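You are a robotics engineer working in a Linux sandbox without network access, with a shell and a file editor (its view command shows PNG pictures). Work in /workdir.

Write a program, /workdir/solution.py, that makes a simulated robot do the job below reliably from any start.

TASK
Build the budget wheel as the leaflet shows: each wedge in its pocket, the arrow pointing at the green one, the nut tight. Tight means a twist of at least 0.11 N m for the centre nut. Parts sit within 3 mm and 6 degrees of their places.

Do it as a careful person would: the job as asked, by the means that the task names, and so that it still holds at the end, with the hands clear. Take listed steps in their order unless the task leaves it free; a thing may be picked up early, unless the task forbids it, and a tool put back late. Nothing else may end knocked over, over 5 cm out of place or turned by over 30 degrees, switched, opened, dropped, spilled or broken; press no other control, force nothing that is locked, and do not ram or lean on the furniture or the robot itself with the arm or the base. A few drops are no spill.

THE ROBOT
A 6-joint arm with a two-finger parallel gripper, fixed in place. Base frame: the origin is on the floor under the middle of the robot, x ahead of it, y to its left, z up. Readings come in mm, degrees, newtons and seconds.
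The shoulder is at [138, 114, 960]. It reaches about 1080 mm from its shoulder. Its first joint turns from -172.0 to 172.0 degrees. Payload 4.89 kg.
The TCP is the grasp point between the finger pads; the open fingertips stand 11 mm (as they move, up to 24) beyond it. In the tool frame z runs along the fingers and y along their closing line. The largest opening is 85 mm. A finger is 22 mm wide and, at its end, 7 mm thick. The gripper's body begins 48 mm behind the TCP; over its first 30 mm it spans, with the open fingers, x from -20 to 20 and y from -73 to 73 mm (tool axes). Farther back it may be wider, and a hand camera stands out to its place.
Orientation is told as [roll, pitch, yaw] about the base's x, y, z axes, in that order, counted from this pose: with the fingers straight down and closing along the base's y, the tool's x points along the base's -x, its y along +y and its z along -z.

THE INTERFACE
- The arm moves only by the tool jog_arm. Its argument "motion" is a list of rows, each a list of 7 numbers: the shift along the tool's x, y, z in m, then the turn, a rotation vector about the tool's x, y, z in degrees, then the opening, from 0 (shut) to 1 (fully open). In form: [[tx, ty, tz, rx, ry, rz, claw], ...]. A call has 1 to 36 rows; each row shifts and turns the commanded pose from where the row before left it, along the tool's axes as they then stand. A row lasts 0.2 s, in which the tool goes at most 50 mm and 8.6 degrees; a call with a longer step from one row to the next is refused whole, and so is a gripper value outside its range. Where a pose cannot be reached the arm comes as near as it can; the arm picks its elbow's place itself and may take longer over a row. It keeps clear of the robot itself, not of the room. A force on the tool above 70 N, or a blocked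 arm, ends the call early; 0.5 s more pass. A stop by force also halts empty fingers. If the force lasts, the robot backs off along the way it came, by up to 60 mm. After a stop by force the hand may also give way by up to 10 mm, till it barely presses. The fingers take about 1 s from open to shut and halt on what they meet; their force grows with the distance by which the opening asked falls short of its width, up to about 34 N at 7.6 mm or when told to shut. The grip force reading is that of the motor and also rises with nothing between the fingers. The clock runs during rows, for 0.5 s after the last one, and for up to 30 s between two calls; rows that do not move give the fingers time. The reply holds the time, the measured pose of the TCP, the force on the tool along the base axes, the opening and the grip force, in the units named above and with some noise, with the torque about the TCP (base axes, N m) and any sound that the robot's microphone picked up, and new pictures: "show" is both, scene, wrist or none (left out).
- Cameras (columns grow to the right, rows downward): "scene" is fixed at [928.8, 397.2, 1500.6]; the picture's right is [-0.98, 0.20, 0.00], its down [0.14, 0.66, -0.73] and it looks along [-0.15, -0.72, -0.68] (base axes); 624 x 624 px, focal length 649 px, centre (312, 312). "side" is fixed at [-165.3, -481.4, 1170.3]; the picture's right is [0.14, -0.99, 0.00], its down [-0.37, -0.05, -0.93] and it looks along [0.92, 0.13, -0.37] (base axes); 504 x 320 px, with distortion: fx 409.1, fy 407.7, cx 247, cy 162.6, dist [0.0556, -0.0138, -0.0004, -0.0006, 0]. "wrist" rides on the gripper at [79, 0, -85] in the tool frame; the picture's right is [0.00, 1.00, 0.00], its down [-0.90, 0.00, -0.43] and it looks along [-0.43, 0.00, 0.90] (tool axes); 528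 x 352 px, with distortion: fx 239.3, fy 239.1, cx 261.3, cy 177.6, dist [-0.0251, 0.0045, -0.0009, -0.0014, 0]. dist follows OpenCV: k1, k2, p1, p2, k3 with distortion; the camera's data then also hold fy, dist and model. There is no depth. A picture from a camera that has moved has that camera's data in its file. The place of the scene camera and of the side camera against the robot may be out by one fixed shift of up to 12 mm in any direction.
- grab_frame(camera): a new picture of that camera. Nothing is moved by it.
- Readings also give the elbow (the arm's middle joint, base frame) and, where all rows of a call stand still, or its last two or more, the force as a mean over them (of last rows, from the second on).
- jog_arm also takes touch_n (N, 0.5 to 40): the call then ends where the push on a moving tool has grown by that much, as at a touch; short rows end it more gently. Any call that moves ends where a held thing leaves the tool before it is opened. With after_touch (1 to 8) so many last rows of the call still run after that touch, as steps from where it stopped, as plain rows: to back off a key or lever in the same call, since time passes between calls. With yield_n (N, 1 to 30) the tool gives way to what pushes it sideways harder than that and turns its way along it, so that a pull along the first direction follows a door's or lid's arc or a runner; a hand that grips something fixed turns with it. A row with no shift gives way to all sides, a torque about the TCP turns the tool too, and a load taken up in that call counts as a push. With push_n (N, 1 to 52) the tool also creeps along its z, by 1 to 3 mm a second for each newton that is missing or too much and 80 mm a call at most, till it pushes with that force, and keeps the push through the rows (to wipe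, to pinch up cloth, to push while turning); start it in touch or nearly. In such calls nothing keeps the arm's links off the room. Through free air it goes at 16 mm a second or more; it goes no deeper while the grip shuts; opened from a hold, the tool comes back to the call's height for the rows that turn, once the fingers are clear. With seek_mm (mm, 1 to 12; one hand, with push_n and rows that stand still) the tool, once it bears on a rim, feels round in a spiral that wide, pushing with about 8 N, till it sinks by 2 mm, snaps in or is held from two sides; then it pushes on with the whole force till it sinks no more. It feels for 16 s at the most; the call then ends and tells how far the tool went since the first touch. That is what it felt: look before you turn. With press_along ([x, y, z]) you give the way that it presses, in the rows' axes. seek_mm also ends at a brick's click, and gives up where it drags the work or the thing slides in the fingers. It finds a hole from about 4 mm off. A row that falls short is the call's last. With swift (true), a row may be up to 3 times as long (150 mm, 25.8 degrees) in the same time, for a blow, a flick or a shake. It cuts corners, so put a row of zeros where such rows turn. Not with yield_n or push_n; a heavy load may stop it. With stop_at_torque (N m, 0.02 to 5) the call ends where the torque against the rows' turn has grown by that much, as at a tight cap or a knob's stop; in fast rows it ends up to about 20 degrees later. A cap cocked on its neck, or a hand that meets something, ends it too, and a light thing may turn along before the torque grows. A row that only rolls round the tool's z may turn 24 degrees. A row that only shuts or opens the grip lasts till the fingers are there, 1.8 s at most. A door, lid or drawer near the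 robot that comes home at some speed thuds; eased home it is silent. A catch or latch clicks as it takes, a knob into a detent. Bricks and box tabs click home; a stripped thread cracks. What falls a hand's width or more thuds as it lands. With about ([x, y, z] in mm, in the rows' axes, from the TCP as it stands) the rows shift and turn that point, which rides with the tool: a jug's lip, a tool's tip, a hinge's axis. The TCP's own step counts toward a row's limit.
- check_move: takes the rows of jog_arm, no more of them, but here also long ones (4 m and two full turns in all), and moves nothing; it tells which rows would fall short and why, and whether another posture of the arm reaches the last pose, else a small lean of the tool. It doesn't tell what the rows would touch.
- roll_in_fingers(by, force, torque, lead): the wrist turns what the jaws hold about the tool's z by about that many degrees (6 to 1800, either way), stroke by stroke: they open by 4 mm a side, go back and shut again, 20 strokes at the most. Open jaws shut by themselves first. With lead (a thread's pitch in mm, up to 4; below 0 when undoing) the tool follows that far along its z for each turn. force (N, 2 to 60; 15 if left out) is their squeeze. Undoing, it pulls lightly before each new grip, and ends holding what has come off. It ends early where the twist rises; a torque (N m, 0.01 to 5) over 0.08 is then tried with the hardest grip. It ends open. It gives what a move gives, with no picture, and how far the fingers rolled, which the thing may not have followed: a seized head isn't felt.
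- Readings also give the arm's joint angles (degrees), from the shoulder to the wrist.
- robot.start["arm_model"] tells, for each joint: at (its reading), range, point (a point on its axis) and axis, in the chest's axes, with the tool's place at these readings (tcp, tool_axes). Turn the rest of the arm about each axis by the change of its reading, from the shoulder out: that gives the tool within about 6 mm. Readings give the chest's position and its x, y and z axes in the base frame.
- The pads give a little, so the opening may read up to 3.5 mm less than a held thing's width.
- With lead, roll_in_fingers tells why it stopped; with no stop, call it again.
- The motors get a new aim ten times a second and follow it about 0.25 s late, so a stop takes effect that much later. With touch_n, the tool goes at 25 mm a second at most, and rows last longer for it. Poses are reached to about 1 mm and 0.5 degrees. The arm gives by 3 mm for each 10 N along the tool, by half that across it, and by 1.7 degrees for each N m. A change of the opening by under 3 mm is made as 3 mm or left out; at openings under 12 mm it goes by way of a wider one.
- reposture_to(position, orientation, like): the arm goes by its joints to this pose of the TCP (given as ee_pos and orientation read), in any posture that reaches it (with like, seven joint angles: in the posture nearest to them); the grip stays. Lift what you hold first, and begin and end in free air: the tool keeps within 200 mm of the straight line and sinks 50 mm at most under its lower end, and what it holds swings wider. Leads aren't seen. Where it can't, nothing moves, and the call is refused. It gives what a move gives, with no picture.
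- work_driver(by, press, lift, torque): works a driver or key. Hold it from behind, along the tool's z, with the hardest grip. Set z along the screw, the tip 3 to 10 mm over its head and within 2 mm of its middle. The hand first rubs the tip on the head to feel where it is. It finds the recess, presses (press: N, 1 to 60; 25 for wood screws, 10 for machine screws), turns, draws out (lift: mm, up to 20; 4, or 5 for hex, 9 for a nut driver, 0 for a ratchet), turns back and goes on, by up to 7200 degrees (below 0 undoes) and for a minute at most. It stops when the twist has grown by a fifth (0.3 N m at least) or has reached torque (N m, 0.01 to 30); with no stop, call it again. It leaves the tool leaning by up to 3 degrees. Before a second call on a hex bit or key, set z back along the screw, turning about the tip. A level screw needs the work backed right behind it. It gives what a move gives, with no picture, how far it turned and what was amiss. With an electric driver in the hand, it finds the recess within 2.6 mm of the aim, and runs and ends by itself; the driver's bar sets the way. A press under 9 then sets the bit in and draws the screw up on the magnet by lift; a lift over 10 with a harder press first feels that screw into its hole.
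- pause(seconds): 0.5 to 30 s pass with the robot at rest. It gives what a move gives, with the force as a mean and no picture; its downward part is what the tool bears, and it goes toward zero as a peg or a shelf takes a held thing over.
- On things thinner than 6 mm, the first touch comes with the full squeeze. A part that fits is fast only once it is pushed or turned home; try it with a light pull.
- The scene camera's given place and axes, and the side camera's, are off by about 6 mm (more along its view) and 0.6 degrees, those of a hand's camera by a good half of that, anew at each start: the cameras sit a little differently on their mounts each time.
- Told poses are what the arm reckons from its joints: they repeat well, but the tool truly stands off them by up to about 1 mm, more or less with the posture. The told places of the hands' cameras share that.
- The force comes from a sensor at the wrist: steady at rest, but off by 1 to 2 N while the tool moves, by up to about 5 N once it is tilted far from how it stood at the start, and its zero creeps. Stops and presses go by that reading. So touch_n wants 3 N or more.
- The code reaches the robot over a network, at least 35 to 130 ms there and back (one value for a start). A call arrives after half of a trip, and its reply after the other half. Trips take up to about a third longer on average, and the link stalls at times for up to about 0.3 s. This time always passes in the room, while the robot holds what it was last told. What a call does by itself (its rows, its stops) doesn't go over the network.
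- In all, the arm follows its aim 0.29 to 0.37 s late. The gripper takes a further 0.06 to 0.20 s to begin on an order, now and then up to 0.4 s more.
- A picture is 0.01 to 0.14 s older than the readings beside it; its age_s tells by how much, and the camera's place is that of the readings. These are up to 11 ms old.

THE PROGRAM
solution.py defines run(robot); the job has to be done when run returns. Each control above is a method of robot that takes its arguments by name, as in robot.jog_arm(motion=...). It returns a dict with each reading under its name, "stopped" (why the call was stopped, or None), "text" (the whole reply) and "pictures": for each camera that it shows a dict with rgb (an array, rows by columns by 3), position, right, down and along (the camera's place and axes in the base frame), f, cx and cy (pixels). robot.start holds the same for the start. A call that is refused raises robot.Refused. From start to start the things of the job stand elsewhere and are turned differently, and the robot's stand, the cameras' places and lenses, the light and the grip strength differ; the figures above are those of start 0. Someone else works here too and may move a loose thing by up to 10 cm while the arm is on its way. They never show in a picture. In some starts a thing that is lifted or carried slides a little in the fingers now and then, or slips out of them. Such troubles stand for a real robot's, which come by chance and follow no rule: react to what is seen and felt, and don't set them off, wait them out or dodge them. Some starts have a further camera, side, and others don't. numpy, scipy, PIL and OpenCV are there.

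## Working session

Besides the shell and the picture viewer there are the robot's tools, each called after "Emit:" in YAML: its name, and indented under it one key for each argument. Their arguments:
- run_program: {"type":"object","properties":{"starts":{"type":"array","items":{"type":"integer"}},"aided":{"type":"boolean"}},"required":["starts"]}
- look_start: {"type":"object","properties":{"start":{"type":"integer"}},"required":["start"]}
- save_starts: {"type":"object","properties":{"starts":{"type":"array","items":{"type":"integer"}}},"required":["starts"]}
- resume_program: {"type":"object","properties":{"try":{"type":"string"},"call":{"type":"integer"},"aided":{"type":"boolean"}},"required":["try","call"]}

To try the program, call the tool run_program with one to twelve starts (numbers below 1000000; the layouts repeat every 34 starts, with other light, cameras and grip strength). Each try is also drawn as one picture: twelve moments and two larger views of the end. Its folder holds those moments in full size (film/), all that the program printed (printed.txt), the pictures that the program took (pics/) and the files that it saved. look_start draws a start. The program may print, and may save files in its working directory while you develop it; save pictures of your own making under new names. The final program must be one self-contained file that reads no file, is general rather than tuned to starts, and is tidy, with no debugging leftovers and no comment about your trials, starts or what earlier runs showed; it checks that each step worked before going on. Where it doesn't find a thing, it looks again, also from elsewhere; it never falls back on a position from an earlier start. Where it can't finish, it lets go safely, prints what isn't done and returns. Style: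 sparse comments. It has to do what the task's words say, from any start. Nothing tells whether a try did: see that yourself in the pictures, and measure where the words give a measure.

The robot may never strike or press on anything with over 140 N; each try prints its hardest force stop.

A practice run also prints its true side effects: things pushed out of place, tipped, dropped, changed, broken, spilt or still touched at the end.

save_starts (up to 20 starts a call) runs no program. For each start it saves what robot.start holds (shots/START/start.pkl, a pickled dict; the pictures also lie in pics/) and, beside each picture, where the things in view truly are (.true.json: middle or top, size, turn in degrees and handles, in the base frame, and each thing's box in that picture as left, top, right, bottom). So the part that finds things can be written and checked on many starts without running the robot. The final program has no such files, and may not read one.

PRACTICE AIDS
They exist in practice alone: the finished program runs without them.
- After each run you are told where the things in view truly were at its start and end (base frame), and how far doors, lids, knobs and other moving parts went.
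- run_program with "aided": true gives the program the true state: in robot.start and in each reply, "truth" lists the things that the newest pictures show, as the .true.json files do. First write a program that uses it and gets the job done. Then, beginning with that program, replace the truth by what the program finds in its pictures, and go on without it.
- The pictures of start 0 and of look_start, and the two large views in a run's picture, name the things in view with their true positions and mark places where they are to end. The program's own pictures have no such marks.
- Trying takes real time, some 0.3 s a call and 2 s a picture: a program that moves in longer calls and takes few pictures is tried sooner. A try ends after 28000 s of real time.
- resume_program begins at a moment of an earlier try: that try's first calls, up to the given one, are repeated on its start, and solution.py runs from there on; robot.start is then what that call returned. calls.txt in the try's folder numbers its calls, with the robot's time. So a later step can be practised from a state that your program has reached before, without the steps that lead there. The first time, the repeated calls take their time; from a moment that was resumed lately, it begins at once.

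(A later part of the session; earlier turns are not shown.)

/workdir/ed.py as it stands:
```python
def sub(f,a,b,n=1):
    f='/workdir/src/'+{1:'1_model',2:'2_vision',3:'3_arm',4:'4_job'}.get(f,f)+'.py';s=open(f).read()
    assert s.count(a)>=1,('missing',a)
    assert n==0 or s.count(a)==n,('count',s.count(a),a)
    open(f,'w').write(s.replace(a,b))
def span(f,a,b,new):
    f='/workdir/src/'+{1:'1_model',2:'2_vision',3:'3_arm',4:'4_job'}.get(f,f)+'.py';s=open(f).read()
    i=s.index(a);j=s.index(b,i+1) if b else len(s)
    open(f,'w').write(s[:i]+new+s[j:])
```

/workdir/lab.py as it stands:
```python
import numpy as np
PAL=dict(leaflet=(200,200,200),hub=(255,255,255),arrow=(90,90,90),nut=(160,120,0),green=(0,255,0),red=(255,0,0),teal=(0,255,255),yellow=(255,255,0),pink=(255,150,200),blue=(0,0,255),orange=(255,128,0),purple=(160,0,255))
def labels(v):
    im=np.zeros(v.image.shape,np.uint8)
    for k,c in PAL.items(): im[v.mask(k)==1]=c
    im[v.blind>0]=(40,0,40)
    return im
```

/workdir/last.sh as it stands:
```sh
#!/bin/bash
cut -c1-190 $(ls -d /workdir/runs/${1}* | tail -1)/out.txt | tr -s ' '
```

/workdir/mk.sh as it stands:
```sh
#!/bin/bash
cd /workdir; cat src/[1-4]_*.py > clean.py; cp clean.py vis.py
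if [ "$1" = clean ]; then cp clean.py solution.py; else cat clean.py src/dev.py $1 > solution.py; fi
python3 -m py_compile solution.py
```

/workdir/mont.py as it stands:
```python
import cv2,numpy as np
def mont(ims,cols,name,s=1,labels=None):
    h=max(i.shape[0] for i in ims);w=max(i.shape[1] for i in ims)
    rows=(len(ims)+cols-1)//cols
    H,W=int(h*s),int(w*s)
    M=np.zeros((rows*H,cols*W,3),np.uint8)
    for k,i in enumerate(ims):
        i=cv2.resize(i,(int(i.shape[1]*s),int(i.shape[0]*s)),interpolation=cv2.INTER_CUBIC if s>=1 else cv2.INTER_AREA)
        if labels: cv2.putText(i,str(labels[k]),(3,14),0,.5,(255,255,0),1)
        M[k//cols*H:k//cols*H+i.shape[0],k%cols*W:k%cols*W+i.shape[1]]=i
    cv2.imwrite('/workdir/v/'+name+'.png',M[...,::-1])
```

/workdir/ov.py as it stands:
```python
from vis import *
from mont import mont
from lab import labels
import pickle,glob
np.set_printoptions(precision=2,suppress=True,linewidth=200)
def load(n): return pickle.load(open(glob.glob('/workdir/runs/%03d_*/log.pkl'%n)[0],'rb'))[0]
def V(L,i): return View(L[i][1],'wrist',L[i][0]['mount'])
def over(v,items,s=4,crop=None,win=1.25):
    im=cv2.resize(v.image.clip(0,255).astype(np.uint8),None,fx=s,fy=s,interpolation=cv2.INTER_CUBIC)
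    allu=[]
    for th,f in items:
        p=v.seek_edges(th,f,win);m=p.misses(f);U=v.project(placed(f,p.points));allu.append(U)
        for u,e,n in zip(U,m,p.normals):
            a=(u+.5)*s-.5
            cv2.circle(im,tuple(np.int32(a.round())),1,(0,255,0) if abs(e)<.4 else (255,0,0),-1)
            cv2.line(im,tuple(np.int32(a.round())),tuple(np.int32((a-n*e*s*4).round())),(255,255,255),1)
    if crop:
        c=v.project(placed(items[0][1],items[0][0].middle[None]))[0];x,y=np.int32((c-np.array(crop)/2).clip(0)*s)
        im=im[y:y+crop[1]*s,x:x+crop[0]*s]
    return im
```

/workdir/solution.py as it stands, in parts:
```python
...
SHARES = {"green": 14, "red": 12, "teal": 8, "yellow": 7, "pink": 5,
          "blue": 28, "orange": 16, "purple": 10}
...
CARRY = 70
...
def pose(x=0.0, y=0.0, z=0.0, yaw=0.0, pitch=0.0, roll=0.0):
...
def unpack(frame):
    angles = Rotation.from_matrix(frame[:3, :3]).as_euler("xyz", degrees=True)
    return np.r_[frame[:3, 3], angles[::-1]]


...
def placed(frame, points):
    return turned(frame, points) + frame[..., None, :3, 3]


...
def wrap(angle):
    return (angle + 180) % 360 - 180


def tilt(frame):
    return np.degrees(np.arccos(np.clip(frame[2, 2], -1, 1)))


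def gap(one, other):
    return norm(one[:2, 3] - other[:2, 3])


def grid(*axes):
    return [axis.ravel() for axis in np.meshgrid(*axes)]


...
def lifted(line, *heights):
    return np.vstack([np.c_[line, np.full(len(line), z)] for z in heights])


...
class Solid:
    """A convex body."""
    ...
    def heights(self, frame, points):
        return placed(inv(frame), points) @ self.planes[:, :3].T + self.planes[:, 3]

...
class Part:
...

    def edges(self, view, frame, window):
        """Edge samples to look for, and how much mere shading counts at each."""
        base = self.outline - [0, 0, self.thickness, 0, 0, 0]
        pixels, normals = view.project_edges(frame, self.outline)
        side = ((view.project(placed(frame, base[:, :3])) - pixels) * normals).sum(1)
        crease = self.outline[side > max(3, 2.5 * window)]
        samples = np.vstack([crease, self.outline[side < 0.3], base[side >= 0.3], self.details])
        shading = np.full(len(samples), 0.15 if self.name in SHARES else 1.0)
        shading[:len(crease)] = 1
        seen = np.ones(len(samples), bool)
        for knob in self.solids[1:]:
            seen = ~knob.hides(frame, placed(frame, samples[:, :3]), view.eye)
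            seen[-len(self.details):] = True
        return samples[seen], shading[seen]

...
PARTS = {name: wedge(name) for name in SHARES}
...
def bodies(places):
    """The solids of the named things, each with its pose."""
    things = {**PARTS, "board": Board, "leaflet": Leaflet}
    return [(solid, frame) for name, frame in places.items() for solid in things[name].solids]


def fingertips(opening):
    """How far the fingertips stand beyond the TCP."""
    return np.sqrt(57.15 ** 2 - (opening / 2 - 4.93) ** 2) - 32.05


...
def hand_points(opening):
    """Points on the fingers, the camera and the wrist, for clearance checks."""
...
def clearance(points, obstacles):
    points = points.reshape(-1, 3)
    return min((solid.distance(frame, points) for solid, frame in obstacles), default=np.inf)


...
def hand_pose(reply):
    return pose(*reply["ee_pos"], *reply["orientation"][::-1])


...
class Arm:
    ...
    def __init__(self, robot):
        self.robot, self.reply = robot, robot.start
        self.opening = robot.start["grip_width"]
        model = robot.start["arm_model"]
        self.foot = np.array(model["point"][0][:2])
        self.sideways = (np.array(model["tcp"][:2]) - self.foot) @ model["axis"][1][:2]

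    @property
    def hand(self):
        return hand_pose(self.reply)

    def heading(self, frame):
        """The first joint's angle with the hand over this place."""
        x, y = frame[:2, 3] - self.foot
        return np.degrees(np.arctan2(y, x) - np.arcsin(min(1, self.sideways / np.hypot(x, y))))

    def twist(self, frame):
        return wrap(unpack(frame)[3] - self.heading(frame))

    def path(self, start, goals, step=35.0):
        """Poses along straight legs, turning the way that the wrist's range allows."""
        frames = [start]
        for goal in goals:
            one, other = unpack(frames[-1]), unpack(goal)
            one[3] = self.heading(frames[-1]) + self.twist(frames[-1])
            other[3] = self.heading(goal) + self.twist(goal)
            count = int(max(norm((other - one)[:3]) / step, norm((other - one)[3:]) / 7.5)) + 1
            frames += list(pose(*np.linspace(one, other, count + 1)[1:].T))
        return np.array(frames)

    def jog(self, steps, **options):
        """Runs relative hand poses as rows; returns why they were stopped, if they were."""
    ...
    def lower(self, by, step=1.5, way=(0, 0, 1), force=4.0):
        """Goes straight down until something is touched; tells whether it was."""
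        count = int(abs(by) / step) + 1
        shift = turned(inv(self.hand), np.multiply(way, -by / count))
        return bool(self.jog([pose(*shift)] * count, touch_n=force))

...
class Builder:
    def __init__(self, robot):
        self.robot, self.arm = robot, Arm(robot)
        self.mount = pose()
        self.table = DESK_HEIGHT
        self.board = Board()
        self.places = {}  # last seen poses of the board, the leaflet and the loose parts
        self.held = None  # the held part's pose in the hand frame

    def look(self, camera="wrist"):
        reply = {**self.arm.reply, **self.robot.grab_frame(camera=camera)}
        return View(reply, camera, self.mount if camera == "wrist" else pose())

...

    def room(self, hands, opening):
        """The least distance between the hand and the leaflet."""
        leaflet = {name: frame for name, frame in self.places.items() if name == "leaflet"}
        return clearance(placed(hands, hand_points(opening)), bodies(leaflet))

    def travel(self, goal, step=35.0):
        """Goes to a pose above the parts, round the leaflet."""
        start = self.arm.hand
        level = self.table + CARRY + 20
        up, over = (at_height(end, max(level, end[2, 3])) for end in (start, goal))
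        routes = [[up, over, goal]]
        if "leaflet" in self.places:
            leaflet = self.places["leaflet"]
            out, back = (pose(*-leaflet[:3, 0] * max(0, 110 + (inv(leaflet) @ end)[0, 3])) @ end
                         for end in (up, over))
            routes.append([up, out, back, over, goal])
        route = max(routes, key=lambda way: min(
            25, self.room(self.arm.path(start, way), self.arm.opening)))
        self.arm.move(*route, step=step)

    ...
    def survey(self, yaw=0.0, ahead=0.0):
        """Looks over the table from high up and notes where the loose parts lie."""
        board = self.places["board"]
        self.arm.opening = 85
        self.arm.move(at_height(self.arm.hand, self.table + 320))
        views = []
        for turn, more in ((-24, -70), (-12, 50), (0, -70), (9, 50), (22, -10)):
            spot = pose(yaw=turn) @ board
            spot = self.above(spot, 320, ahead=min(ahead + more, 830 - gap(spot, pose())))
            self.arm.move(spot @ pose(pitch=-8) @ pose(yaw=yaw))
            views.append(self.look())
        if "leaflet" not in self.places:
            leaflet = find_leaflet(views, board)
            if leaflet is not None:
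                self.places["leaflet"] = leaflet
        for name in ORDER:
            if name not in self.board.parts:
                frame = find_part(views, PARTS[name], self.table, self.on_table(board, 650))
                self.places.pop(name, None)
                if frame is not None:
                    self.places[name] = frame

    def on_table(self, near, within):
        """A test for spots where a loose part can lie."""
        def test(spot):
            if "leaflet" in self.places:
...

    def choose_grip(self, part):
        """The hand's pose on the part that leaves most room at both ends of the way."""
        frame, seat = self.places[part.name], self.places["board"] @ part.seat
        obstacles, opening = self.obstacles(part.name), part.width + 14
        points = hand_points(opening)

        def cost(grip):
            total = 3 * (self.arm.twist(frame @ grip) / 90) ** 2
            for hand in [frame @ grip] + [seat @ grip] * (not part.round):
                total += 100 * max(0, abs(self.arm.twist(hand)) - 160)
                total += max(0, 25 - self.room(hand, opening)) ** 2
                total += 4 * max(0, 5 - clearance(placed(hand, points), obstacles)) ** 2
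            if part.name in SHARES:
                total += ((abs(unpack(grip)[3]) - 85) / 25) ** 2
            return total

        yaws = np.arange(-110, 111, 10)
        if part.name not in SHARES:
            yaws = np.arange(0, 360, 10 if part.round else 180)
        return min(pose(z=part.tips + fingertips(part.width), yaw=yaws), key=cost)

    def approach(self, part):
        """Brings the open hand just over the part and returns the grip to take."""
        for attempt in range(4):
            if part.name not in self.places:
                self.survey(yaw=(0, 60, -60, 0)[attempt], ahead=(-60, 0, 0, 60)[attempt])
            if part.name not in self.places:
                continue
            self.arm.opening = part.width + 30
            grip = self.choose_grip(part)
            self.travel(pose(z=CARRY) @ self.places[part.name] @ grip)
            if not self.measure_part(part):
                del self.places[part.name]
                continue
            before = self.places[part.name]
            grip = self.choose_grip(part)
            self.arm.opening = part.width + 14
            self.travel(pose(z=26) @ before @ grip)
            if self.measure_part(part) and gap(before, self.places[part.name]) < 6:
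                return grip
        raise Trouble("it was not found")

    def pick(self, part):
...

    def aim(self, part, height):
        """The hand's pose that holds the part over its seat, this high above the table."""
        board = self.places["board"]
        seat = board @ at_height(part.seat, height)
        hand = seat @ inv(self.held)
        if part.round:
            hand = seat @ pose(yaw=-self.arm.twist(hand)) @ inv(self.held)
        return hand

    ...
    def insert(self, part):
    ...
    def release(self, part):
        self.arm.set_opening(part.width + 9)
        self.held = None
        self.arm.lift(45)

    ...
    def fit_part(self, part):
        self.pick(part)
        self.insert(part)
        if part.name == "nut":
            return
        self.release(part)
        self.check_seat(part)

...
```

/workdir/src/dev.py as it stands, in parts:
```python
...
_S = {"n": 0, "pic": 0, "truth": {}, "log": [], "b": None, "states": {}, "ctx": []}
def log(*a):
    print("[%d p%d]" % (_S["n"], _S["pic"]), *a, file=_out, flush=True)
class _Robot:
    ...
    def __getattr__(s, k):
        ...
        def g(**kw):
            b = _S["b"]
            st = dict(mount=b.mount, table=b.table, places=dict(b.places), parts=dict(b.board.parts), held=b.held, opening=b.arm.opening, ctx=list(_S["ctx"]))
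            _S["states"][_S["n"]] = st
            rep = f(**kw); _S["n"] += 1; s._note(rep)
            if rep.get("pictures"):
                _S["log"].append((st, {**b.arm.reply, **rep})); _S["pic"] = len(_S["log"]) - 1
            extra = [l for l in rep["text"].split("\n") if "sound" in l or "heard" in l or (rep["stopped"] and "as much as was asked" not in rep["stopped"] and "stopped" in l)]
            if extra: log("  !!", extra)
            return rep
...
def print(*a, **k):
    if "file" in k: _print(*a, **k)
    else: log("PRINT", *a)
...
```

```bash
cd /workdir && python3 -c "
import pickle,json,numpy as np
np.set_printoptions(precision=3,suppress=True,linewidth=200)
for s in (0,5):
  d=pickle.load(open(f'shots/{s}/start.pkl','rb'))
  print(d.keys()); print(d['arm_model']); print({k:v for k,v in d.items() if k not in('pictures','arm_model','text')})
"; ls shots/0 shots/0/*; cat shots/0/pics/*scene.true.json | head -c 1500; ./last.sh | tail -40
```

```text
dict_keys(['stopped', 'text', 'time', 'ee_pos', 'orientation', 'ft_force', 'torque', 'grip_width', 'grip_force', 'joint angles', 'elbow', 'chest position', 'chest axes', 'pictures', 'arm_model'])
{'at': [-34.27, -2.9, 0.0, 114.88, 112.05, 90.03, -34.29], 'range': [[-170.0, 170.0], [-95.0, 112.0], [0.0, 0.0], [2.0, 164.0], [-66.0, 273.0], [-170.0, 170.0], [-175.0, 175.0]], 'point': [[60.0, 0.0, 0.0], [137.7, 114.0, 0.0], [137.7, 114.0, 0.0], [46.2, 17.9, 424.5], [346.6, -186.8, 277.7], [418.1, -81.9, 277.7], [500.8, -138.3, 177.9]], 'axis': [[0.0, 0.0, 1.0], [0.5631, 0.8264, 0.0], [0.0, 0.0, 0.0], [0.5631, 0.8264, 0.0], [-0.5631, -0.8264, 0.0], [-0.8264, 0.5631, -0.0011], [0.0006, -0.0011, -1.0]], 'slides': [False, False, False, False, False, False, False], 'tcp': [500.9, -138.4, 35.8], 'tool_axes': [[-1.0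, -0.0003, -0.0006], [-0.0003, 1.0, -0.0011], [0.0006, -0.0011, -1.0]]}
{'stopped': None, 'time': 0.0, 'ee_pos': [500.9, -138.1, 995.8], 'orientation': [-0.1, 0.0, 0.0], 'ft_force': [0.0, 0.0, 0.0], 'torque': [0.0, 0.0, 0.0], 'grip_width': 85.0, 'grip_force': 0.0, 'joint angles': [-34.3, -2.9, 0.0, 114.9, 112.0, 90.0, -34.3], 'elbow': [46.0, 18.0, 1384.2], 'chest position': [0.0, -0.0, 960.0], 'chest axes': [[1.0, 0.0004, 0.0], [-0.0004, 1.0, 0.0], [0.0, 0.0, 1.0]]}
dict_keys(['stopped', 'text', 'time', 'ee_pos', 'orientation', 'ft_force', 'torque', 'grip_width', 'grip_force', 'joint angles', 'elbow', 'chest position', 'chest axes', 'pictures', 'arm_model'])
{'at': [-45.77, -9.23, 0.0, 120.21, 111.03, 90.11, -45.68], 'range': [[-170.0, 170.0], [-95.0, 112.0], [0.0, 0.0], [2.0, 164.0], [-66.0, 273.0], [-170.0, 170.0], [-175.0, 175.0]], 'point': [[60.0, 0.0, 0.0], [158.9, 96.3, 0.0], [158.9, 96.3, 0.0], [17.5, 53.7, 419.5], [272.8, -208.5, 279.2], [363.8, -119.9, 279.2], [433.5, -191.8, 179.3]], 'axis': [[0.0, 0.0, 1.0], [0.7165, 0.6976, 0.0], [0.0, 0.0, 0.0], [0.7165, 0.6976, 0.0], [-0.7165, -0.6976, 0.0], [-0.6976, 0.7165, -0.0009], [-0.0008, -0.002, -1.0]], 'slides': [False, False, False, False, False, False, False], 'tcp': [433.3, -192.1, 37.2], 'tool_axes': [[-1.0, 0.0016, 0.0008], [0.0016, 1.0, -0.002], [-0.0008, -0.002, -1.0]]}
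{'stopped': None, 'time': 0.0, 'ee_pos': [433.4, -191.8, 997.2], 'orientation': [-0.1, 0.0, -0.1], 'ft_force': [0.0, 0.0, 0.0], 'torque': [0.0, 0.0, 0.0], 'grip_width': 85.1, 'grip_force': 0.0, 'joint angles': [-45.8, -9.2, 0.0, 120.2, 111.0, 90.1, -45.7], 'elbow': [16.9, 54.2, 1379.0], 'chest position': [-0.1, 0.1, 959.8], 'chest axes': [[1.0, 0.0004, 0.0], [-0.0004, 1.0, 0.0], [0.0, 0.0, 1.0]]}
shots/0/start.pkl

shots/0:
pics
start.pkl

shots/0/pics:
000_scene.json
000_scene.png
000_scene.true.json
000_side.json
000_side.png
000_side.true.json
000_wrist.json
000_wrist.png
000_wrist.true.json
{"time_s": 0.0, "things": [{"name": "round budget board", "centre": [654.0, -285.0, 772.0], "size": [210.0, 210.0, 64.0], "yaw": -123.0, "tilt": 0, "foot_top_z": [740.0, 804.0], "box": [327, 298, 462, 403]}, {"name": "blue wedge", "centre": [575.0, -704.0, 757.0], "size": [80.0, 146.0, 34.0], "yaw": -137.0, "tilt": 0, "foot_top_z": [740.0, 774.0], "box": [344, 185, 405, 215]}, {"name": "orange wedge", "centre": [882.0, -187.0, 757.0], "size": [80.0, 90.0, 34.0], "yaw": 40.0, "tilt": 0, "foot_top_z": [740.0, 774.0], "box": [223, 398, 282, 452]}, {"name": "purple wedge", "centre": [496.0, -392.0, 757.0], "size": [80.0, 56.0, 34.0], "yaw": 25.0, "tilt": 0, "foot_top_z": [740.0, 774.0], "box": [436, 282, 480, 314]}, {"name": "green wedge", "centre": [457.0, -582.0, 757.0], "size": [80.0, 79.0, 34.0], "yaw": -23.0, "tilt": 0, "foot_top_z": [740.0, 774.0], "box": [425, 213, 467, 241]}, {"name": "red wedge", "centre": [878.0, -21.0, 757.0], "size": [80.0, 68.0, 34.0], "yaw": 160.0, "tilt": 0, "foot_top_z": [740.0, 774.0], "box": [249, 501, 314, 556]}, {"name": "teal wedge", "centre": [602.0, -570.0, 757.0], "size": [80.0, 45.0, 34.0], "yaw": 54.0, "tilt": 0, "foot_top_z": [740.0, 774.0],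 "box": [359, 227, 385, 257]}, {"name": "yellow wedge", "centre": [796.0, -100.0, 757.0], "size": [80.0, 39.0, 34.0], "yaw": -37.0, "tilt": 0, "foot_top_z": [740.0, 774.0], "box": [300, 438, 359, 476]}, {"name": "pink wedge", "centre": [377.0, -480.0, 757.0], "size": [80.0, 27.0, 34.0], "yaw": 167.0,[132 p40] rise 17.62 [-0.29 -0.16 17.62 -0.12 0.22 0.1 ] [0.1, 0.5, -0.2]
[133 p40] rise -0.38 [ 0.16 0.02 -0.38 -0.12 0.21 0.2 ] [0.1, 0.5, 0.5]
[139 p42] measure_board True 0.92 [ 654.33 -285.37 740.54 -123.2 ]
[139 p42] PRINT red seat [ 0.06 -0.08 -0.33 0.07 -0.08 -0.29] 0.92
[141 p43] measure_part teal True 0.97 [ 613.45 -554.92 740.38 54.08 -0. -0. ] vs true [-0.1 -0.4 0.4 0.1] tilt 0
[143 p44] measure_part teal True 0.96 [ 613.48 -554.99 740.43 54.14 -0. -0. ] vs true [-0.1 -0.5 0.4 0.1] tilt 0
[147 p44] pick teal [ -0.57 0. -41.17 100.04 0.03 -0.2 ] 13.6 33.2 t 255.7
[149 p45] measure_held True 0.86 [ -0.41 0.5 -41.18 99.87 -0.16 -0.32] vs true [ 0.5 -1.1 0.8 0.4] tilt 0
[149 p45] measure_board True 0.91 [ 654.35 -285.28 740.59 -123.14]
[151 p46] measure_held True 0.91 [ -0.52 0.41 -41.16 100.12 -0.32 -0.44] vs true [ 0.1 -0.3 0.8 -0.4] tilt 0
[151 p46] measure_board True 0.89 [ 654.39 -285.11 740.63 -123.12]
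[152 p46] rise 17.16 [-0.12 -0.38 17.16 0.23 -0.14 -0.24] [0.3, 0.2, 0.3]
[153 p46] rise -0.14 [ 0.13 -0.35 -0.14 0.23 -0.24 -0.26] [0.2, 0.3, 1.0]
[159 p48] measure_board True 0.92 [ 654.04 -285.29 740.66 -123.18]
[159 p48] PRINT teal seat [-0. -0.3 -0.31 -0. 0.04 -0.11] 0.96
[161 p49] measure_part yellow True 0.98 [ 811.42 -112.06 740.67 -37.34 -0.01 0.01] vs true [ 0.6 -0.4 0.7 -0.3] tilt 0
[163 p50] measure_part yellow True 0.98 [ 811.43 -112.14 740.52 -37.4 -0. 0.02] vs true [ 0.6 -0.4 0.5 -0.4] tilt 0
[166 p50] pick yellow [ 0.13 0. -42.18 -79.9 -0. 0.02] 13.6 33.9 t 289.2
[168 p51] measure_held True 0.83 [ 0.42 0. -42.19 -79.69 -0.26 0.26] vs true [-0.2 -0.7 0.5 -0.1] tilt 0
[168 p51] measure_board True 0.89 [ 654.14 -285.24 740.87 -123.07]
[171 p52] measure_held True 0.89 [ 0.26 -0.22 -42.05 -80.16 -0.24 0.6 ] vs true [ 0.1 -0.1 0.3 -0.7] tilt 0
[171 p52] measure_board True 0.89 [ 654.23 -285.29 741.05 -123.07]
[172 p52] rise 17.26 [-0.27 -0.06 17.26 -0.09 0.3 0.04] [-0.1, 0.5, -0.3]
[173 p52] rise -0.14 [-0.6 -0.42 -0.14 -0.09 0.3 0.04] [0.4, 0.7, 0.8]
[179 p54] measure_board True 0.9 [ 654.04 -285.12 740.77 -123.01]
[179 p54] PRINT yellow seat [-0.17 -0.42 -0.49 -0.29 -0.16 0.16] 0.96
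[181 p55] measure_part pink True 1.0 [ 358.1 -475.99 740.67 166.75 -0.01 0.01] vs true [ 0.3 0.3 0.7 -0.3] tilt 0
[183 p56] measure_part pink True 0.92 [ 358.4 -475.99 740.52 166.7 -0. 0.01] vs true [ 0. 0.3 0.5 -0.3] tilt 0
[186 p56] pick pink [ -0.25 0. -41.18 -90.1 0.1 0.01] 14.0 33.9 t 322.1
[188 p57] measure_held True 0.88 [ -0.37 -0.1 -40.98 -89.83 0.3 0.06] vs true [0.1 0. 0.6 0.4] tilt 0
[188 p57] measure_board True 0.88 [ 654.28 -285.15 740.98 -123.1 ]
[191 p58] measure_held True 0.93 [ -0.07 -0.09 -40.81 -89.94 0.22 0.27] vs true [ 0.4 -0. 1.4 0.3] tilt 0
[191 p58] measure_board True 0.89 [ 654.34 -285.05 741.04 -123.07]
[195 p58] rise 16.43 [-0.3 0.28 16.43 0.13 0.14 0.14] [-0.6, 0.6, 0.7]
[196 p58] rise -0.08 [ 0.18 0.22 -0.08 0.13 0.14 0.14] [0.3, 0.4, 2.7]
[202 p60] measure_board True 0.86 [ 654.14 -285.22 740.7 -123.02]
[202 p60] PRINT pink seat [ 0.23 -0.12 -0.35 -0.1 -0.26 0.07] 0.98
[203 p60] TROUBLE ['fit_part:hub', 'pick:hub', 'approach:hub'] a pose was out of reach
[203 p60] PRINT Not done: a pose was out of reach
[203 p60] END 353.6
```

View /workdir/runs/009_start0/film.png

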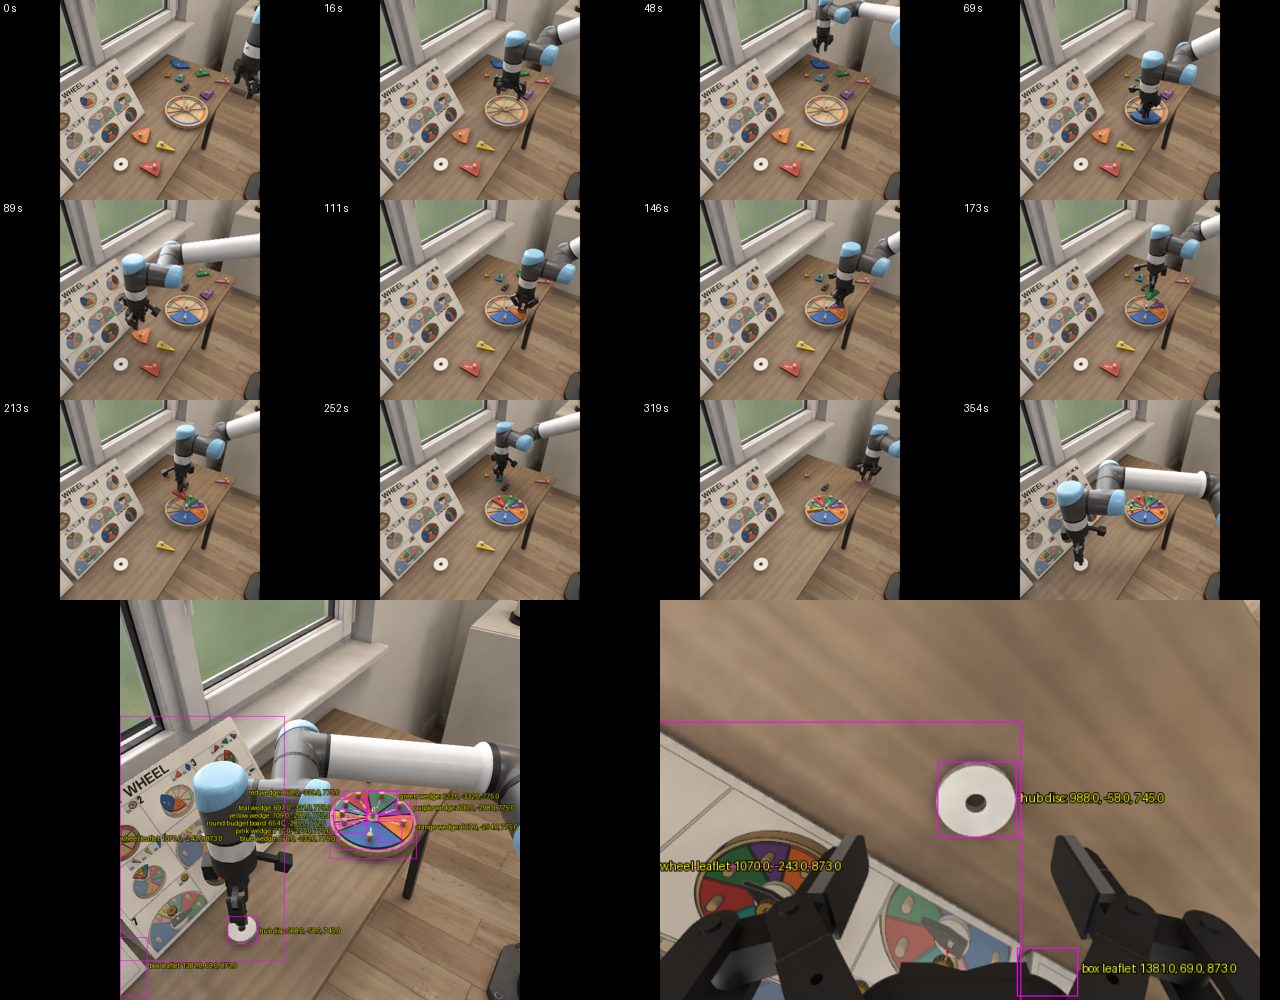

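```bash
cd /workdir && cat > /tmp/e.py <<'EOF'
from ed import *
span(3,'        model = robot.start["arm_model"]','    def twist(self',
'''        model = robot.start["arm_model"]
        points, axes, tcp = (np.array(model[key]) for key in ("point", "axis", "tcp"))
        self.shoulder = points[0] + robot.start["chest position"]
        self.sideways = (tcp - points[0]) @ axes[1]
        self.span = norm(np.cross(points[[3, 4]] - points[[1, 3]], axes[1]), axis=1).sum()
        self.neck = abs((points[6] - points[4]) @ axes[5])
        self.length = abs((tcp - points[5]) @ axes[6])

    @property
    def hand(self):
        return hand_pose(self.reply)

    def wrist(self, hand):
        return hand[:3, 3] + self.length * hand[:3, 2] - self.shoulder

    def heading(self, hand):
        """The first joint's angle."""
        x, y, _ = self.wrist(hand)
        return np.degrees(np.arctan2(y, x) - np.arcsin(min(1, self.sideways / np.hypot(x, y))))

    def slack(self, hand):
        """How much farther the elbow could still stretch."""
        across = pose(yaw=self.heading(hand))[:3, 1]
        ahead = np.cross(across, hand[:3, 2])
        bend = self.wrist(hand) - self.sideways * across - self.neck * ahead / norm(ahead)
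        return self.span - norm(bend)

''')
sub(3,'''    def twist(self, frame):
        return wrap(unpack(frame)[3] - self.heading(frame))''','''    def twist(self, hand):
        return wrap(unpack(hand)[3] - self.heading(hand))''')
sub(1,'''    def edges(self, view, frame, window):
        """Edge samples to look for''','''    def grips(self, pitch):
        """The hand's poses on the part, leaning by this much about the closing line."""
        yaws = np.arange(-110, 111, 10)
        if self.name not in SHARES:
            yaws = np.arange(0, 360, 10 if self.round else 180)
        z = self.tips + 5 * np.sin(np.radians(abs(pitch)))
        return pose(0, 0, z, yaws, pitch) @ pose(-6 * np.sign(pitch), 0, fingertips(self.width))

    def edges(self, view, frame, window):
        """Edge samples to look for''')
span(4,'    def choose_grip(self','    def approach(self',
'''    def strain(self, hand, opening, obstacles):
        """A penalty for a hand pose that is hard to reach or close to other things."""
        points = placed(hand, hand_points(opening))
        slack = min(self.arm.slack(pose(z=z) @ hand) for z in (0, CARRY))
        return (100 * max(0, abs(self.arm.twist(hand)) - 160) + 300 * max(0, 10 - slack)
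                + 100 * max(0, self.table + 1 - points[:, 2].min())
                + max(0, 25 - self.room(hand, opening)) ** 2
                + 4 * max(0, 5 - clearance(points, obstacles)) ** 2)

    def choose_grip(self, part):
        """The hand's pose on the part. It leans only if there is no good upright grip."""
        frame, seat = self.places[part.name], self.places["board"] @ part.seat
        obstacles, opening = self.obstacles(part.name), part.width + 14

        def cost(grip):
            total = self.strain(frame @ grip, opening, obstacles)
            total += 3 * (self.arm.twist(frame @ grip) / 90) ** 2
            if tilt(grip) > 1:
                total += 100 + tilt(grip)
            elif not part.round:
                total += self.strain(seat @ grip, opening, obstacles)
            if part.name in SHARES:
                total += ((abs(unpack(grip)[3]) - 85) / 25) ** 2
            return total

        grip = min(part.grips(0), key=cost)
        if cost(grip) > 100:
            grip = min(np.vstack([part.grips(pitch) for pitch in range(-32, 33, 8)]), key=cost)
        return grip

''')
sub(4,'''    def aim(self, part, height):''','''    def free_spots(self, part):
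        """Clear places near by where the held part can be gripped upright, best first."""
        x, y, _, yaw, *_ = unpack(self.arm.hand @ self.held)
        dx, dy = grid(*[np.arange(-250, 251, 25)] * 2)
        spots = pose(x + dx, y + dy, self.table, yaw)
        points = np.vstack([part.outline[::4, :3], part.middle]) * (1, 1, 0.5)
        top = Solid(lifted(np.array(self.footprints), -1e3, 1e4))
        obstacles = self.obstacles(part.name)

        def cost(spot):
            hand, body = spot @ inv(self.held), placed(spot, points)
            return (norm(spot[:2, 3] - (x, y)) / 10 + max(0, top.heights(pose(), body).max())
                    + 3 * max(0, 30 - self.arm.slack(pose(z=CARRY + 40) @ spot))
                    + 3 * max(0, abs(self.arm.twist(hand)) - 160)
                    + 2 * max(0, 50 - self.room(hand, 85))
                    + max(0, 22 - clearance(body, obstacles + self.walls())) ** 2)

        return sorted(spots, key=cost)

    def set_down(self, part):
        """Lays the held part on the table, to be gripped anew."""
        spots = self.free_spots(part)
        for _ in range(3):
            spot = spots[0]
            self.travel(pose(z=CARRY) @ spot @ inv(self.held), step=28)
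            self.arm.lower(CARRY + 3, step=3)
            if (self.arm.hand @ self.held)[2, 3] < self.table + 6:
                break
            spots = [other for other in spots if gap(other, spot) > 70]
        self.places[part.name] = spot
        self.release(part)

    def aim(self, part, height):''')
span(4,'    def room(self','    def travel(self','''    def walls(self):
        return bodies({name: frame for name, frame in self.places.items() if name == "leaflet"})

    def room(self, hands, opening):
        """The least distance between the hand and the leaflet."""
        return clearance(placed(hands, hand_points(opening)), self.walls())

''')
sub(4,'''        self.held = None  # the held part's pose in the hand frame
''','''        self.footprints = []  # points known to be on the table
        self.held = None  # the held part's pose in the hand frame
''')
sub(4,'''                if frame is not None:
                    self.places[name] = frame

''','''                if frame is not None:
                    self.places[name] = frame
        for solid, frame in self.obstacles(None):
            self.footprints += list(placed(frame, solid.corners)[:, :2])

''')
sub(4,'''        self.pick(part)
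        self.insert(part)
''','''        self.pick(part)
        if tilt(self.held) > 4:
            self.set_down(part)
            self.pick(part)
        self.insert(part)
''')
sub('dev','held=b.held,','held=b.held, footprints=list(b.footprints),')
open('/workdir/src/dev.py','a').write('''
def _restore(robot, run_no, call):
    import glob
    st = pickle.load(open(glob.glob("/workdir/runs/%03d_*/states.pkl" % run_no)[0], "rb"))[call]
    return _load(robot, st)
def _load(robot, st):
    b = Builder(robot)
    b.mount, b.table, b.places, b.held = st["mount"], st["table"], st["places"], st["held"]
    b.board.parts, b.arm.opening = st["parts"], st["opening"]
    b.footprints = st.get("footprints") or [p for s, f in b.obstacles(None) for p in placed(f, s.corners)[:, :2]]
    return b
''')
EOF
python3 /tmp/e.py 2>&1 || PYTHONPATH=/workdir python3 /tmp/e.py; tail -5 runs/009_start0/calls.txt | cut -c1-200; head -3 runs/009_start0/calls.txt | cut -c1-200
cat > res.py <<'EOF'
# usage: python3 res.py run call body.py  -> builds solution.py that restores the state and runs body(b)
import sys,pickle,glob,base64,os
run,call,body=int(sys.argv[1]),int(sys.argv[2]),sys.argv[3]
st=pickle.load(open(glob.glob('/workdir/runs/%03d_*/log.pkl'%run)[0],'rb'))[1]
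st=st[call]
open('/tmp/extra.py','w').write('\nimport base64\n'+open(body).read()+'\ndef _main(robot):\n    _S["n"]=%d\n    body(_load(robot, pickle.loads(base64.b64decode(%r))))\n'%(call,base64.b64encode(pickle.dumps(st))))
os.system('/workdir/mk.sh /tmp/extra.py')
EOF
cat > /tmp/b.py <<'EOF'
def body(b):
    for n in ("hub","arrow","nut"): b.fit_part(PARTS[n])
    b.look()
EOF
python3 res.py 9 202 /tmp/b.py
```

```text
199 346.6 s jog_arm
200 346.7 s grab_frame
201 349.4 s jog_arm
202 349.4 s grab_frame
203 353.6 s jog_arm
1 1.3 s jog_arm
2 1.4 s grab_frame
3 3.7 s jog_arm
```

Emit:
resume_program:
  try: "009_start0"
  call: 202
  aided: true

```text
start 0: the program ran to its end; ended at 457 s after 67 calls; force stops 0; side effects: wheel nut is still touched; picture: runs/010_start0/film.png
truly, at the start (base frame, mm): round budget board middle [654.0, -285.0, 772.0], turned -123.0 degrees; blue wedge middle [575.0, -704.0, 757.0], turned -137.0 degrees; orange wedge middle [882.0, -187.0, 757.0], turned 40.0 degrees; purple wedge middle [496.0, -392.0, 757.0], turned 25.0 degrees; green wedge middle [457.0, -582.0, 757.0], turned -23.0 degrees; red wedge middle [878.0, -21.0, 757.0], turned 160.0 degrees; teal wedge middle [602.0, -570.0, 757.0], turned 54.0 degrees; yellow wedge middle [796.0, -100.0, 757.0], turned -37.0 degrees; pink wedge middle [377.0, -480.0, 757.0], turned 167.0 degrees; hub disc middle [988.0, -58.0, 745.0], turned 53.0 degrees; pointer arrow middle [597.0, -477.0, 745.0], turned -138.0 degrees; centre nut middle [678.0, -599.0, 748.0], turned -38.0 degrees
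truly, at the end (base frame, mm): round budget board middle [654.0, -284.0, 772.0], turned -123.0 degrees; blue wedge middle [676.0, -233.0, 775.0], turned 68.0 degrees; orange wedge middle [607.0, -254.0, 775.0], turned 147.0 degrees; purple wedge middle [599.0, -298.0, 775.0], turned -166.0 degrees; green wedge middle [623.0, -332.0, 775.0], turned -123.0 degrees; red wedge middle [668.0, -339.0, 775.0], turned -76.0 degrees; teal wedge middle [697.0, -321.0, 775.0], turned -40.0 degrees; yellow wedge middle [708.0, -298.0, 775.0], turned -13.0 degrees; pink wedge middle [710.0, -276.0, 775.0], turned 9.0 degrees; hub disc middle [655.0, -285.0, 777.0], turned 36.0 degrees; pointer arrow middle [646.0, -296.0, 787.0], turned -123.0 degrees; centre nut middle [654.0, -284.0, 808.0], turned -24.0 degrees; wheel leaflet middle [1070.0, -243.0, 873.0], turned -135.0 degrees
```

```bash
cd /workdir && ./last.sh
```

```text
[204 p0] measure_part hub True 0.96 [988.43 -58.53 741.15 2.1 -0.01 -0. ] vs true [ -0.2 -0.7 1.2 -50.9] tilt 0
[206 p1] measure_part hub True 0.99 [988.27 -58.39 740.95 -0.13 -0. -0. ] vs true [ -0.1 -0.5 1. -53.1] tilt 0
[210 p1] pick hub [ -6.8 0. -23.43 9.97 7.98 1.4 ] 56.0 33.8 t 363.8
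[216 p2] measure_part hub True 0.98 [939.11 -83.4 741.07 5.85 -0. -0. ] vs true [ -0.3 -0.3 1.1 -47.2] tilt 0
[218 p3] measure_part hub True 0.98 [939.08 -82.88 741.14 -0.48 -0. -0. ] vs true [ 0.1 0. 1.1 -53.5] tilt 0
[222 p3] pick hub [ 0.27 0. -22.16 20.02 0.05 0.44] 54.2 33.2 t 386.4
[224 p4] measure_held True 1.0 [ 0.06 0.35 -21.78 20.12 -0.08 0.51] vs true [ 0.5 -0.5 1.6 -53.1] tilt 0
[224 p4] measure_board True 0.92 [ 654.42 -285.05 741.06 -123.16]
[226 p5] measure_held True 0.98 [ -0.23 -0.17 -21.99 20.52 0.07 0.5 ] vs true [ -0. -0.1 1. -52.7] tilt 0
[226 p5] measure_board True 0.9 [ 654.03 -285.26 740.98 -123.19]
[226 p5] rise 22.04 [ -0.1 -0.07 22.04 106.51 0.05 0.23] [0.1, 0.3, -0.1]
[227 p5] rise 0.44 [ 0.04 0.05 0.44 106.51 0.05 0.23] [-0.1, 0.8, 0.9]
[233 p7] measure_board True 0.93 [ 654.23 -285.27 740.95 -123.22]
[233 p7] PRINT hub seat [-0.18 0.63 0.23 0.4 -0.06 0.13] 0.97
[235 p8] measure_part arrow True 0.92 [ 607.15 -467.91 740.72 -138.56 -0. -0. ] vs true [ 0.4 0. 0.7 -0.6] tilt 0
[237 p9] measure_part arrow True 0.93 [ 607.12 -468.11 740.21 -138.62 0. -0. ] vs true [ 0.5 0.2 0.2 -0.6] tilt 0
[240 p9] pick arrow [ 0.11 0. -26.3 -0.12 0.1 -0.1 ] 24.1 34.1 t 415.8
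[242 p10] measure_held True 0.77 [ -0.22 0.4 -26.64 -0.28 0.22 -0.11] vs true [ 0. 0.8 0.6 -0.6] tilt 0
[242 p10] measure_board True 0.94 [ 654.33 -285.36 740.55 -123.24]
[245 p11] measure_held True 0.78 [ 0.67 0.16 -26.85 -0.31 0.5 -0.13] vs true [ 1. 0.4 -0.2 -0.2] tilt 0
[245 p11] measure_board True 0.9 [ 654.21 -285.27 740.77 -123.29]
[247 p11] rise 12.09 [ 0.1 -0.37 12.09 0.18 0.05 -0.18] [0.2, 0.6, 0.1]
[248 p11] rise -0.81 [ 0.26 -0.34 -0.81 0.18 0.15 -0.19] [-0.4, 0.3, 3.2]
[254 p13] measure_board True 0.94 [ 654.27 -285.2 740.91 -123.15]
[254 p13] PRINT arrow seat [-0.99 -0.48 -0.02 -0.3 -0.01 -0.16] 0.87
[256 p14] measure_part nut True 0.87 [ 678.29 -599.27 740.72 -0.94 0. -0. ] vs true [ 0.4 -0. 0.7 37.1] tilt 0
[258 p15] measure_part nut True 0.85 [ 678.49 -599.41 740.7 -0.93 -0. 0. ] vs true [ 0.6 -0. 0.7 37.1] tilt 0
[261 p15] pick nut [ 0.29 0. -27.7 49.87 0.06 0.08] 29.0 33.8 t 447.3
[263 p16] measure_held True 0.79 [ 0.43 -0.15 -27.82 53.68 0.3 0.16] vs true [ 0.5 -0.5 0.8 40.1] tilt 0
[263 p16] measure_board True 0.91 [ 654.29 -285.36 741.1 -123.18]
[266 p17] measure_held True 0.8 [ 0.35 0.02 -28.01 50.25 0.44 0.28] vs true [ 1.1 -0.8 0.3 37.2] tilt 0
[266 p17] measure_board True 0.91 [ 654.3 -285.26 741. -123.17]
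[267 p17] rise 14.9 [ 0.26 0.06 14.9 136.22 0.16 0.05] [0.1, 1.2, -0.3]
[268 p17] rise 7.0 [ -0.25 -0.31 7. 136.22 0.22 0.12] [0.4, 1.0, 0.8]
[269 p18] END 457.1
```

```bash
cd /workdir && python3 -c "
from ov import *
L=load(10)
mont([L[i][1]['pictures']['wrist']['rgb'] for i in (1,5,7,11,13,15,16,17,18)],3,'a',1)
"; tail -3 runs/010_start0/calls.txt
```

```text
267 454.9 s jog_arm
268 457.1 s jog_arm
269 457.2 s grab_frame
```

View /workdir/v/a.png

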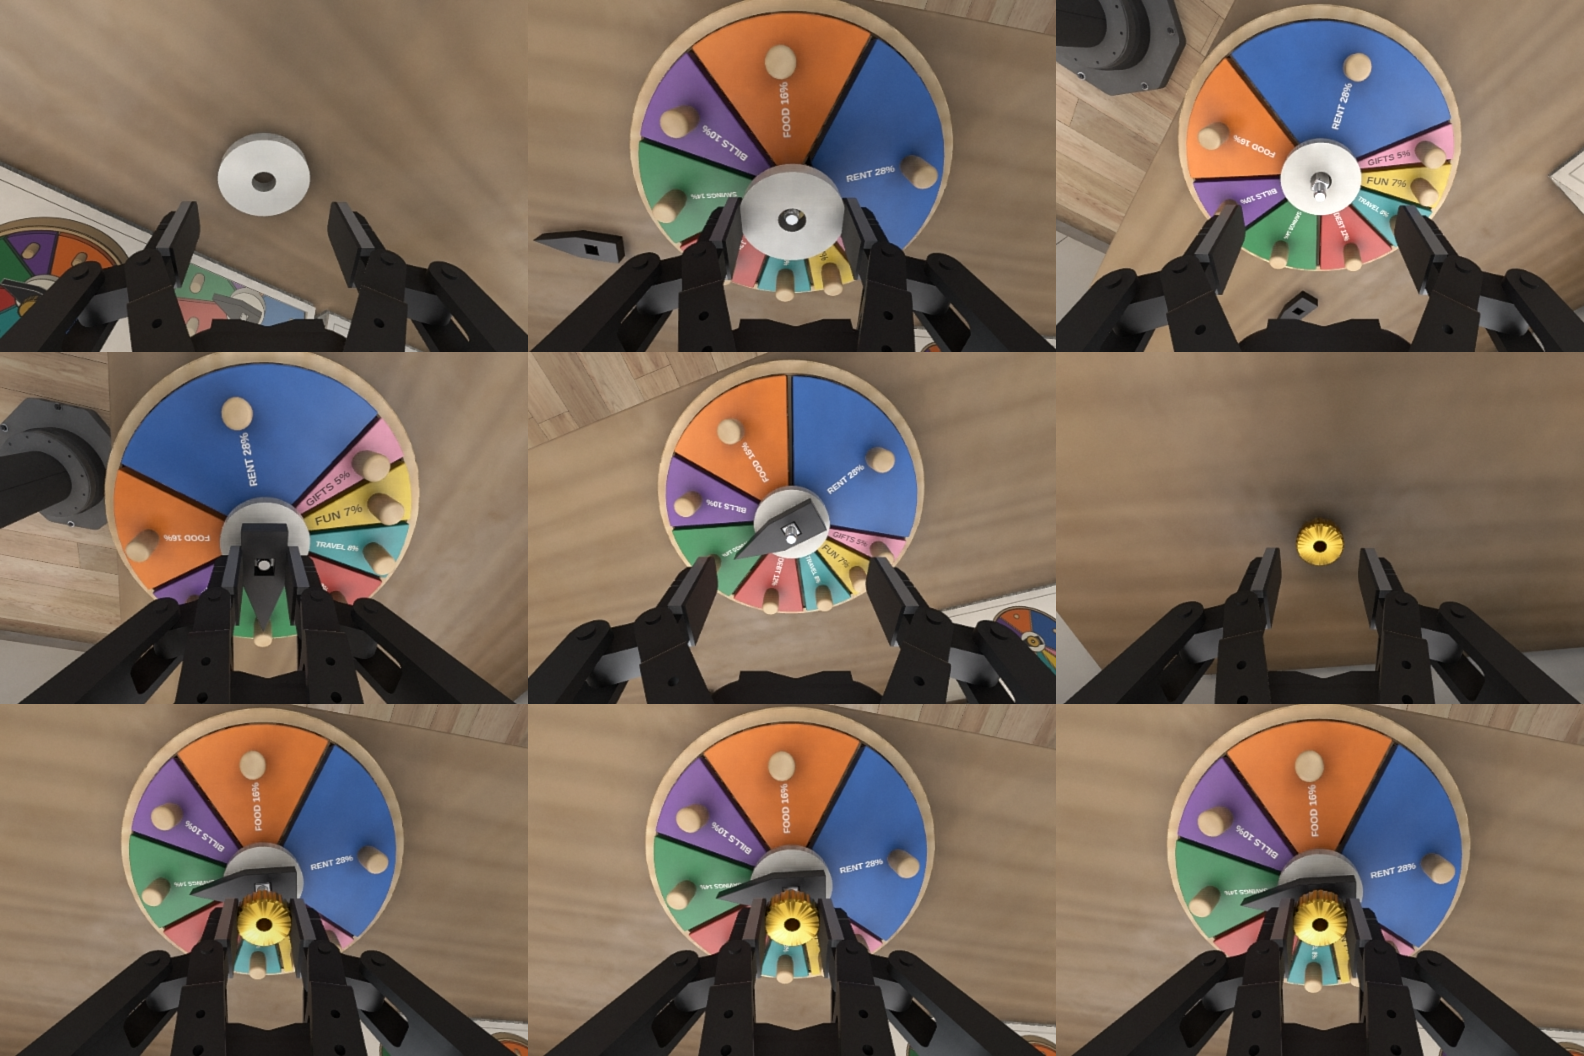

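```bash
cd /workdir && cat > /tmp/b.py <<'EOF'
def show(b,tag):
    r=b.arm.reply; v=b.look()
    T=_S["truth"]
    log(tag, r["ee_pos"], r["orientation"], r["ft_force"], r["torque"], r["grip_width"], r["stopped"], T["centre nut"]["centre"], T["centre nut"]["yaw"], T["centre nut"]["tilt"], "board", T["round budget board"]["centre"], T["round budget board"]["yaw"])
def body(b):
    arm=b.arm
    show(b,"start")
    log(_S["truth"]["centre nut"])
    for k in range(12):
        arm.reply=b.robot.roll_in_fingers(by=270, force=15, torque=0.2, lead=2.0)
        log(arm.reply["text"][:420].replace("\n"," | ") if k==0 else [l for l in arm.reply["text"].split("\n") if "roll" in l or "stop" in l])
        if k==0: log(list(arm.reply))
        show(b,"roll")
        if "twist" in arm.reply["text"] and k>1: break
EOF
python3 res.py 10 268 /tmp/b.py
```

```text
(no output)
```

Emit:
resume_program:
  try: "010_start0"
  call: 268
  aided: true

```text
start 0: the program ran to its end; ended at 661 s after 19 calls; force stops 0; side effects: none; picture: runs/011_start0/film.png
truly, at the start (base frame, mm): round budget board middle [654.0, -285.0, 772.0], turned -123.0 degrees; blue wedge middle [575.0, -704.0, 757.0], turned -137.0 degrees; orange wedge middle [882.0, -187.0, 757.0], turned 40.0 degrees; purple wedge middle [496.0, -392.0, 757.0], turned 25.0 degrees; green wedge middle [457.0, -582.0, 757.0], turned -23.0 degrees; red wedge middle [878.0, -21.0, 757.0], turned 160.0 degrees; teal wedge middle [602.0, -570.0, 757.0], turned 54.0 degrees; yellow wedge middle [796.0, -100.0, 757.0], turned -37.0 degrees; pink wedge middle [377.0, -480.0, 757.0], turned 167.0 degrees; hub disc middle [988.0, -58.0, 745.0], turned 53.0 degrees; pointer arrow middle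 [597.0, -477.0, 745.0], turned -138.0 degrees; centre nut middle [678.0, -599.0, 748.0], turned -38.0 degrees
truly, at the end (base frame, mm): round budget board middle [654.0, -284.0, 772.0], turned -123.0 degrees; blue wedge middle [676.0, -232.0, 775.0], turned 68.0 degrees; orange wedge middle [607.0, -254.0, 775.0], turned 147.0 degrees; purple wedge middle [599.0, -298.0, 775.0], turned -166.0 degrees; green wedge middle [623.0, -332.0, 775.0], turned -123.0 degrees; red wedge middle [668.0, -339.0, 775.0], turned -76.0 degrees; teal wedge middle [697.0, -321.0, 775.0], turned -40.0 degrees; yellow wedge middle [708.0, -297.0, 775.0], turned -13.0 degrees; pink wedge middle [710.0, -276.0, 775.0], turned 9.0 degrees; hub disc middle [655.0, -285.0, 777.0], turned 36.0 degrees; pointer arrow middle [646.0, -295.0, 787.0], turned -123.0 degrees; centre nut middle [654.0, -284.0, 800.0], turned -30.0 degrees; wheel leaflet middle [1070.0, -243.0, 873.0], turned -135.0 degrees
```

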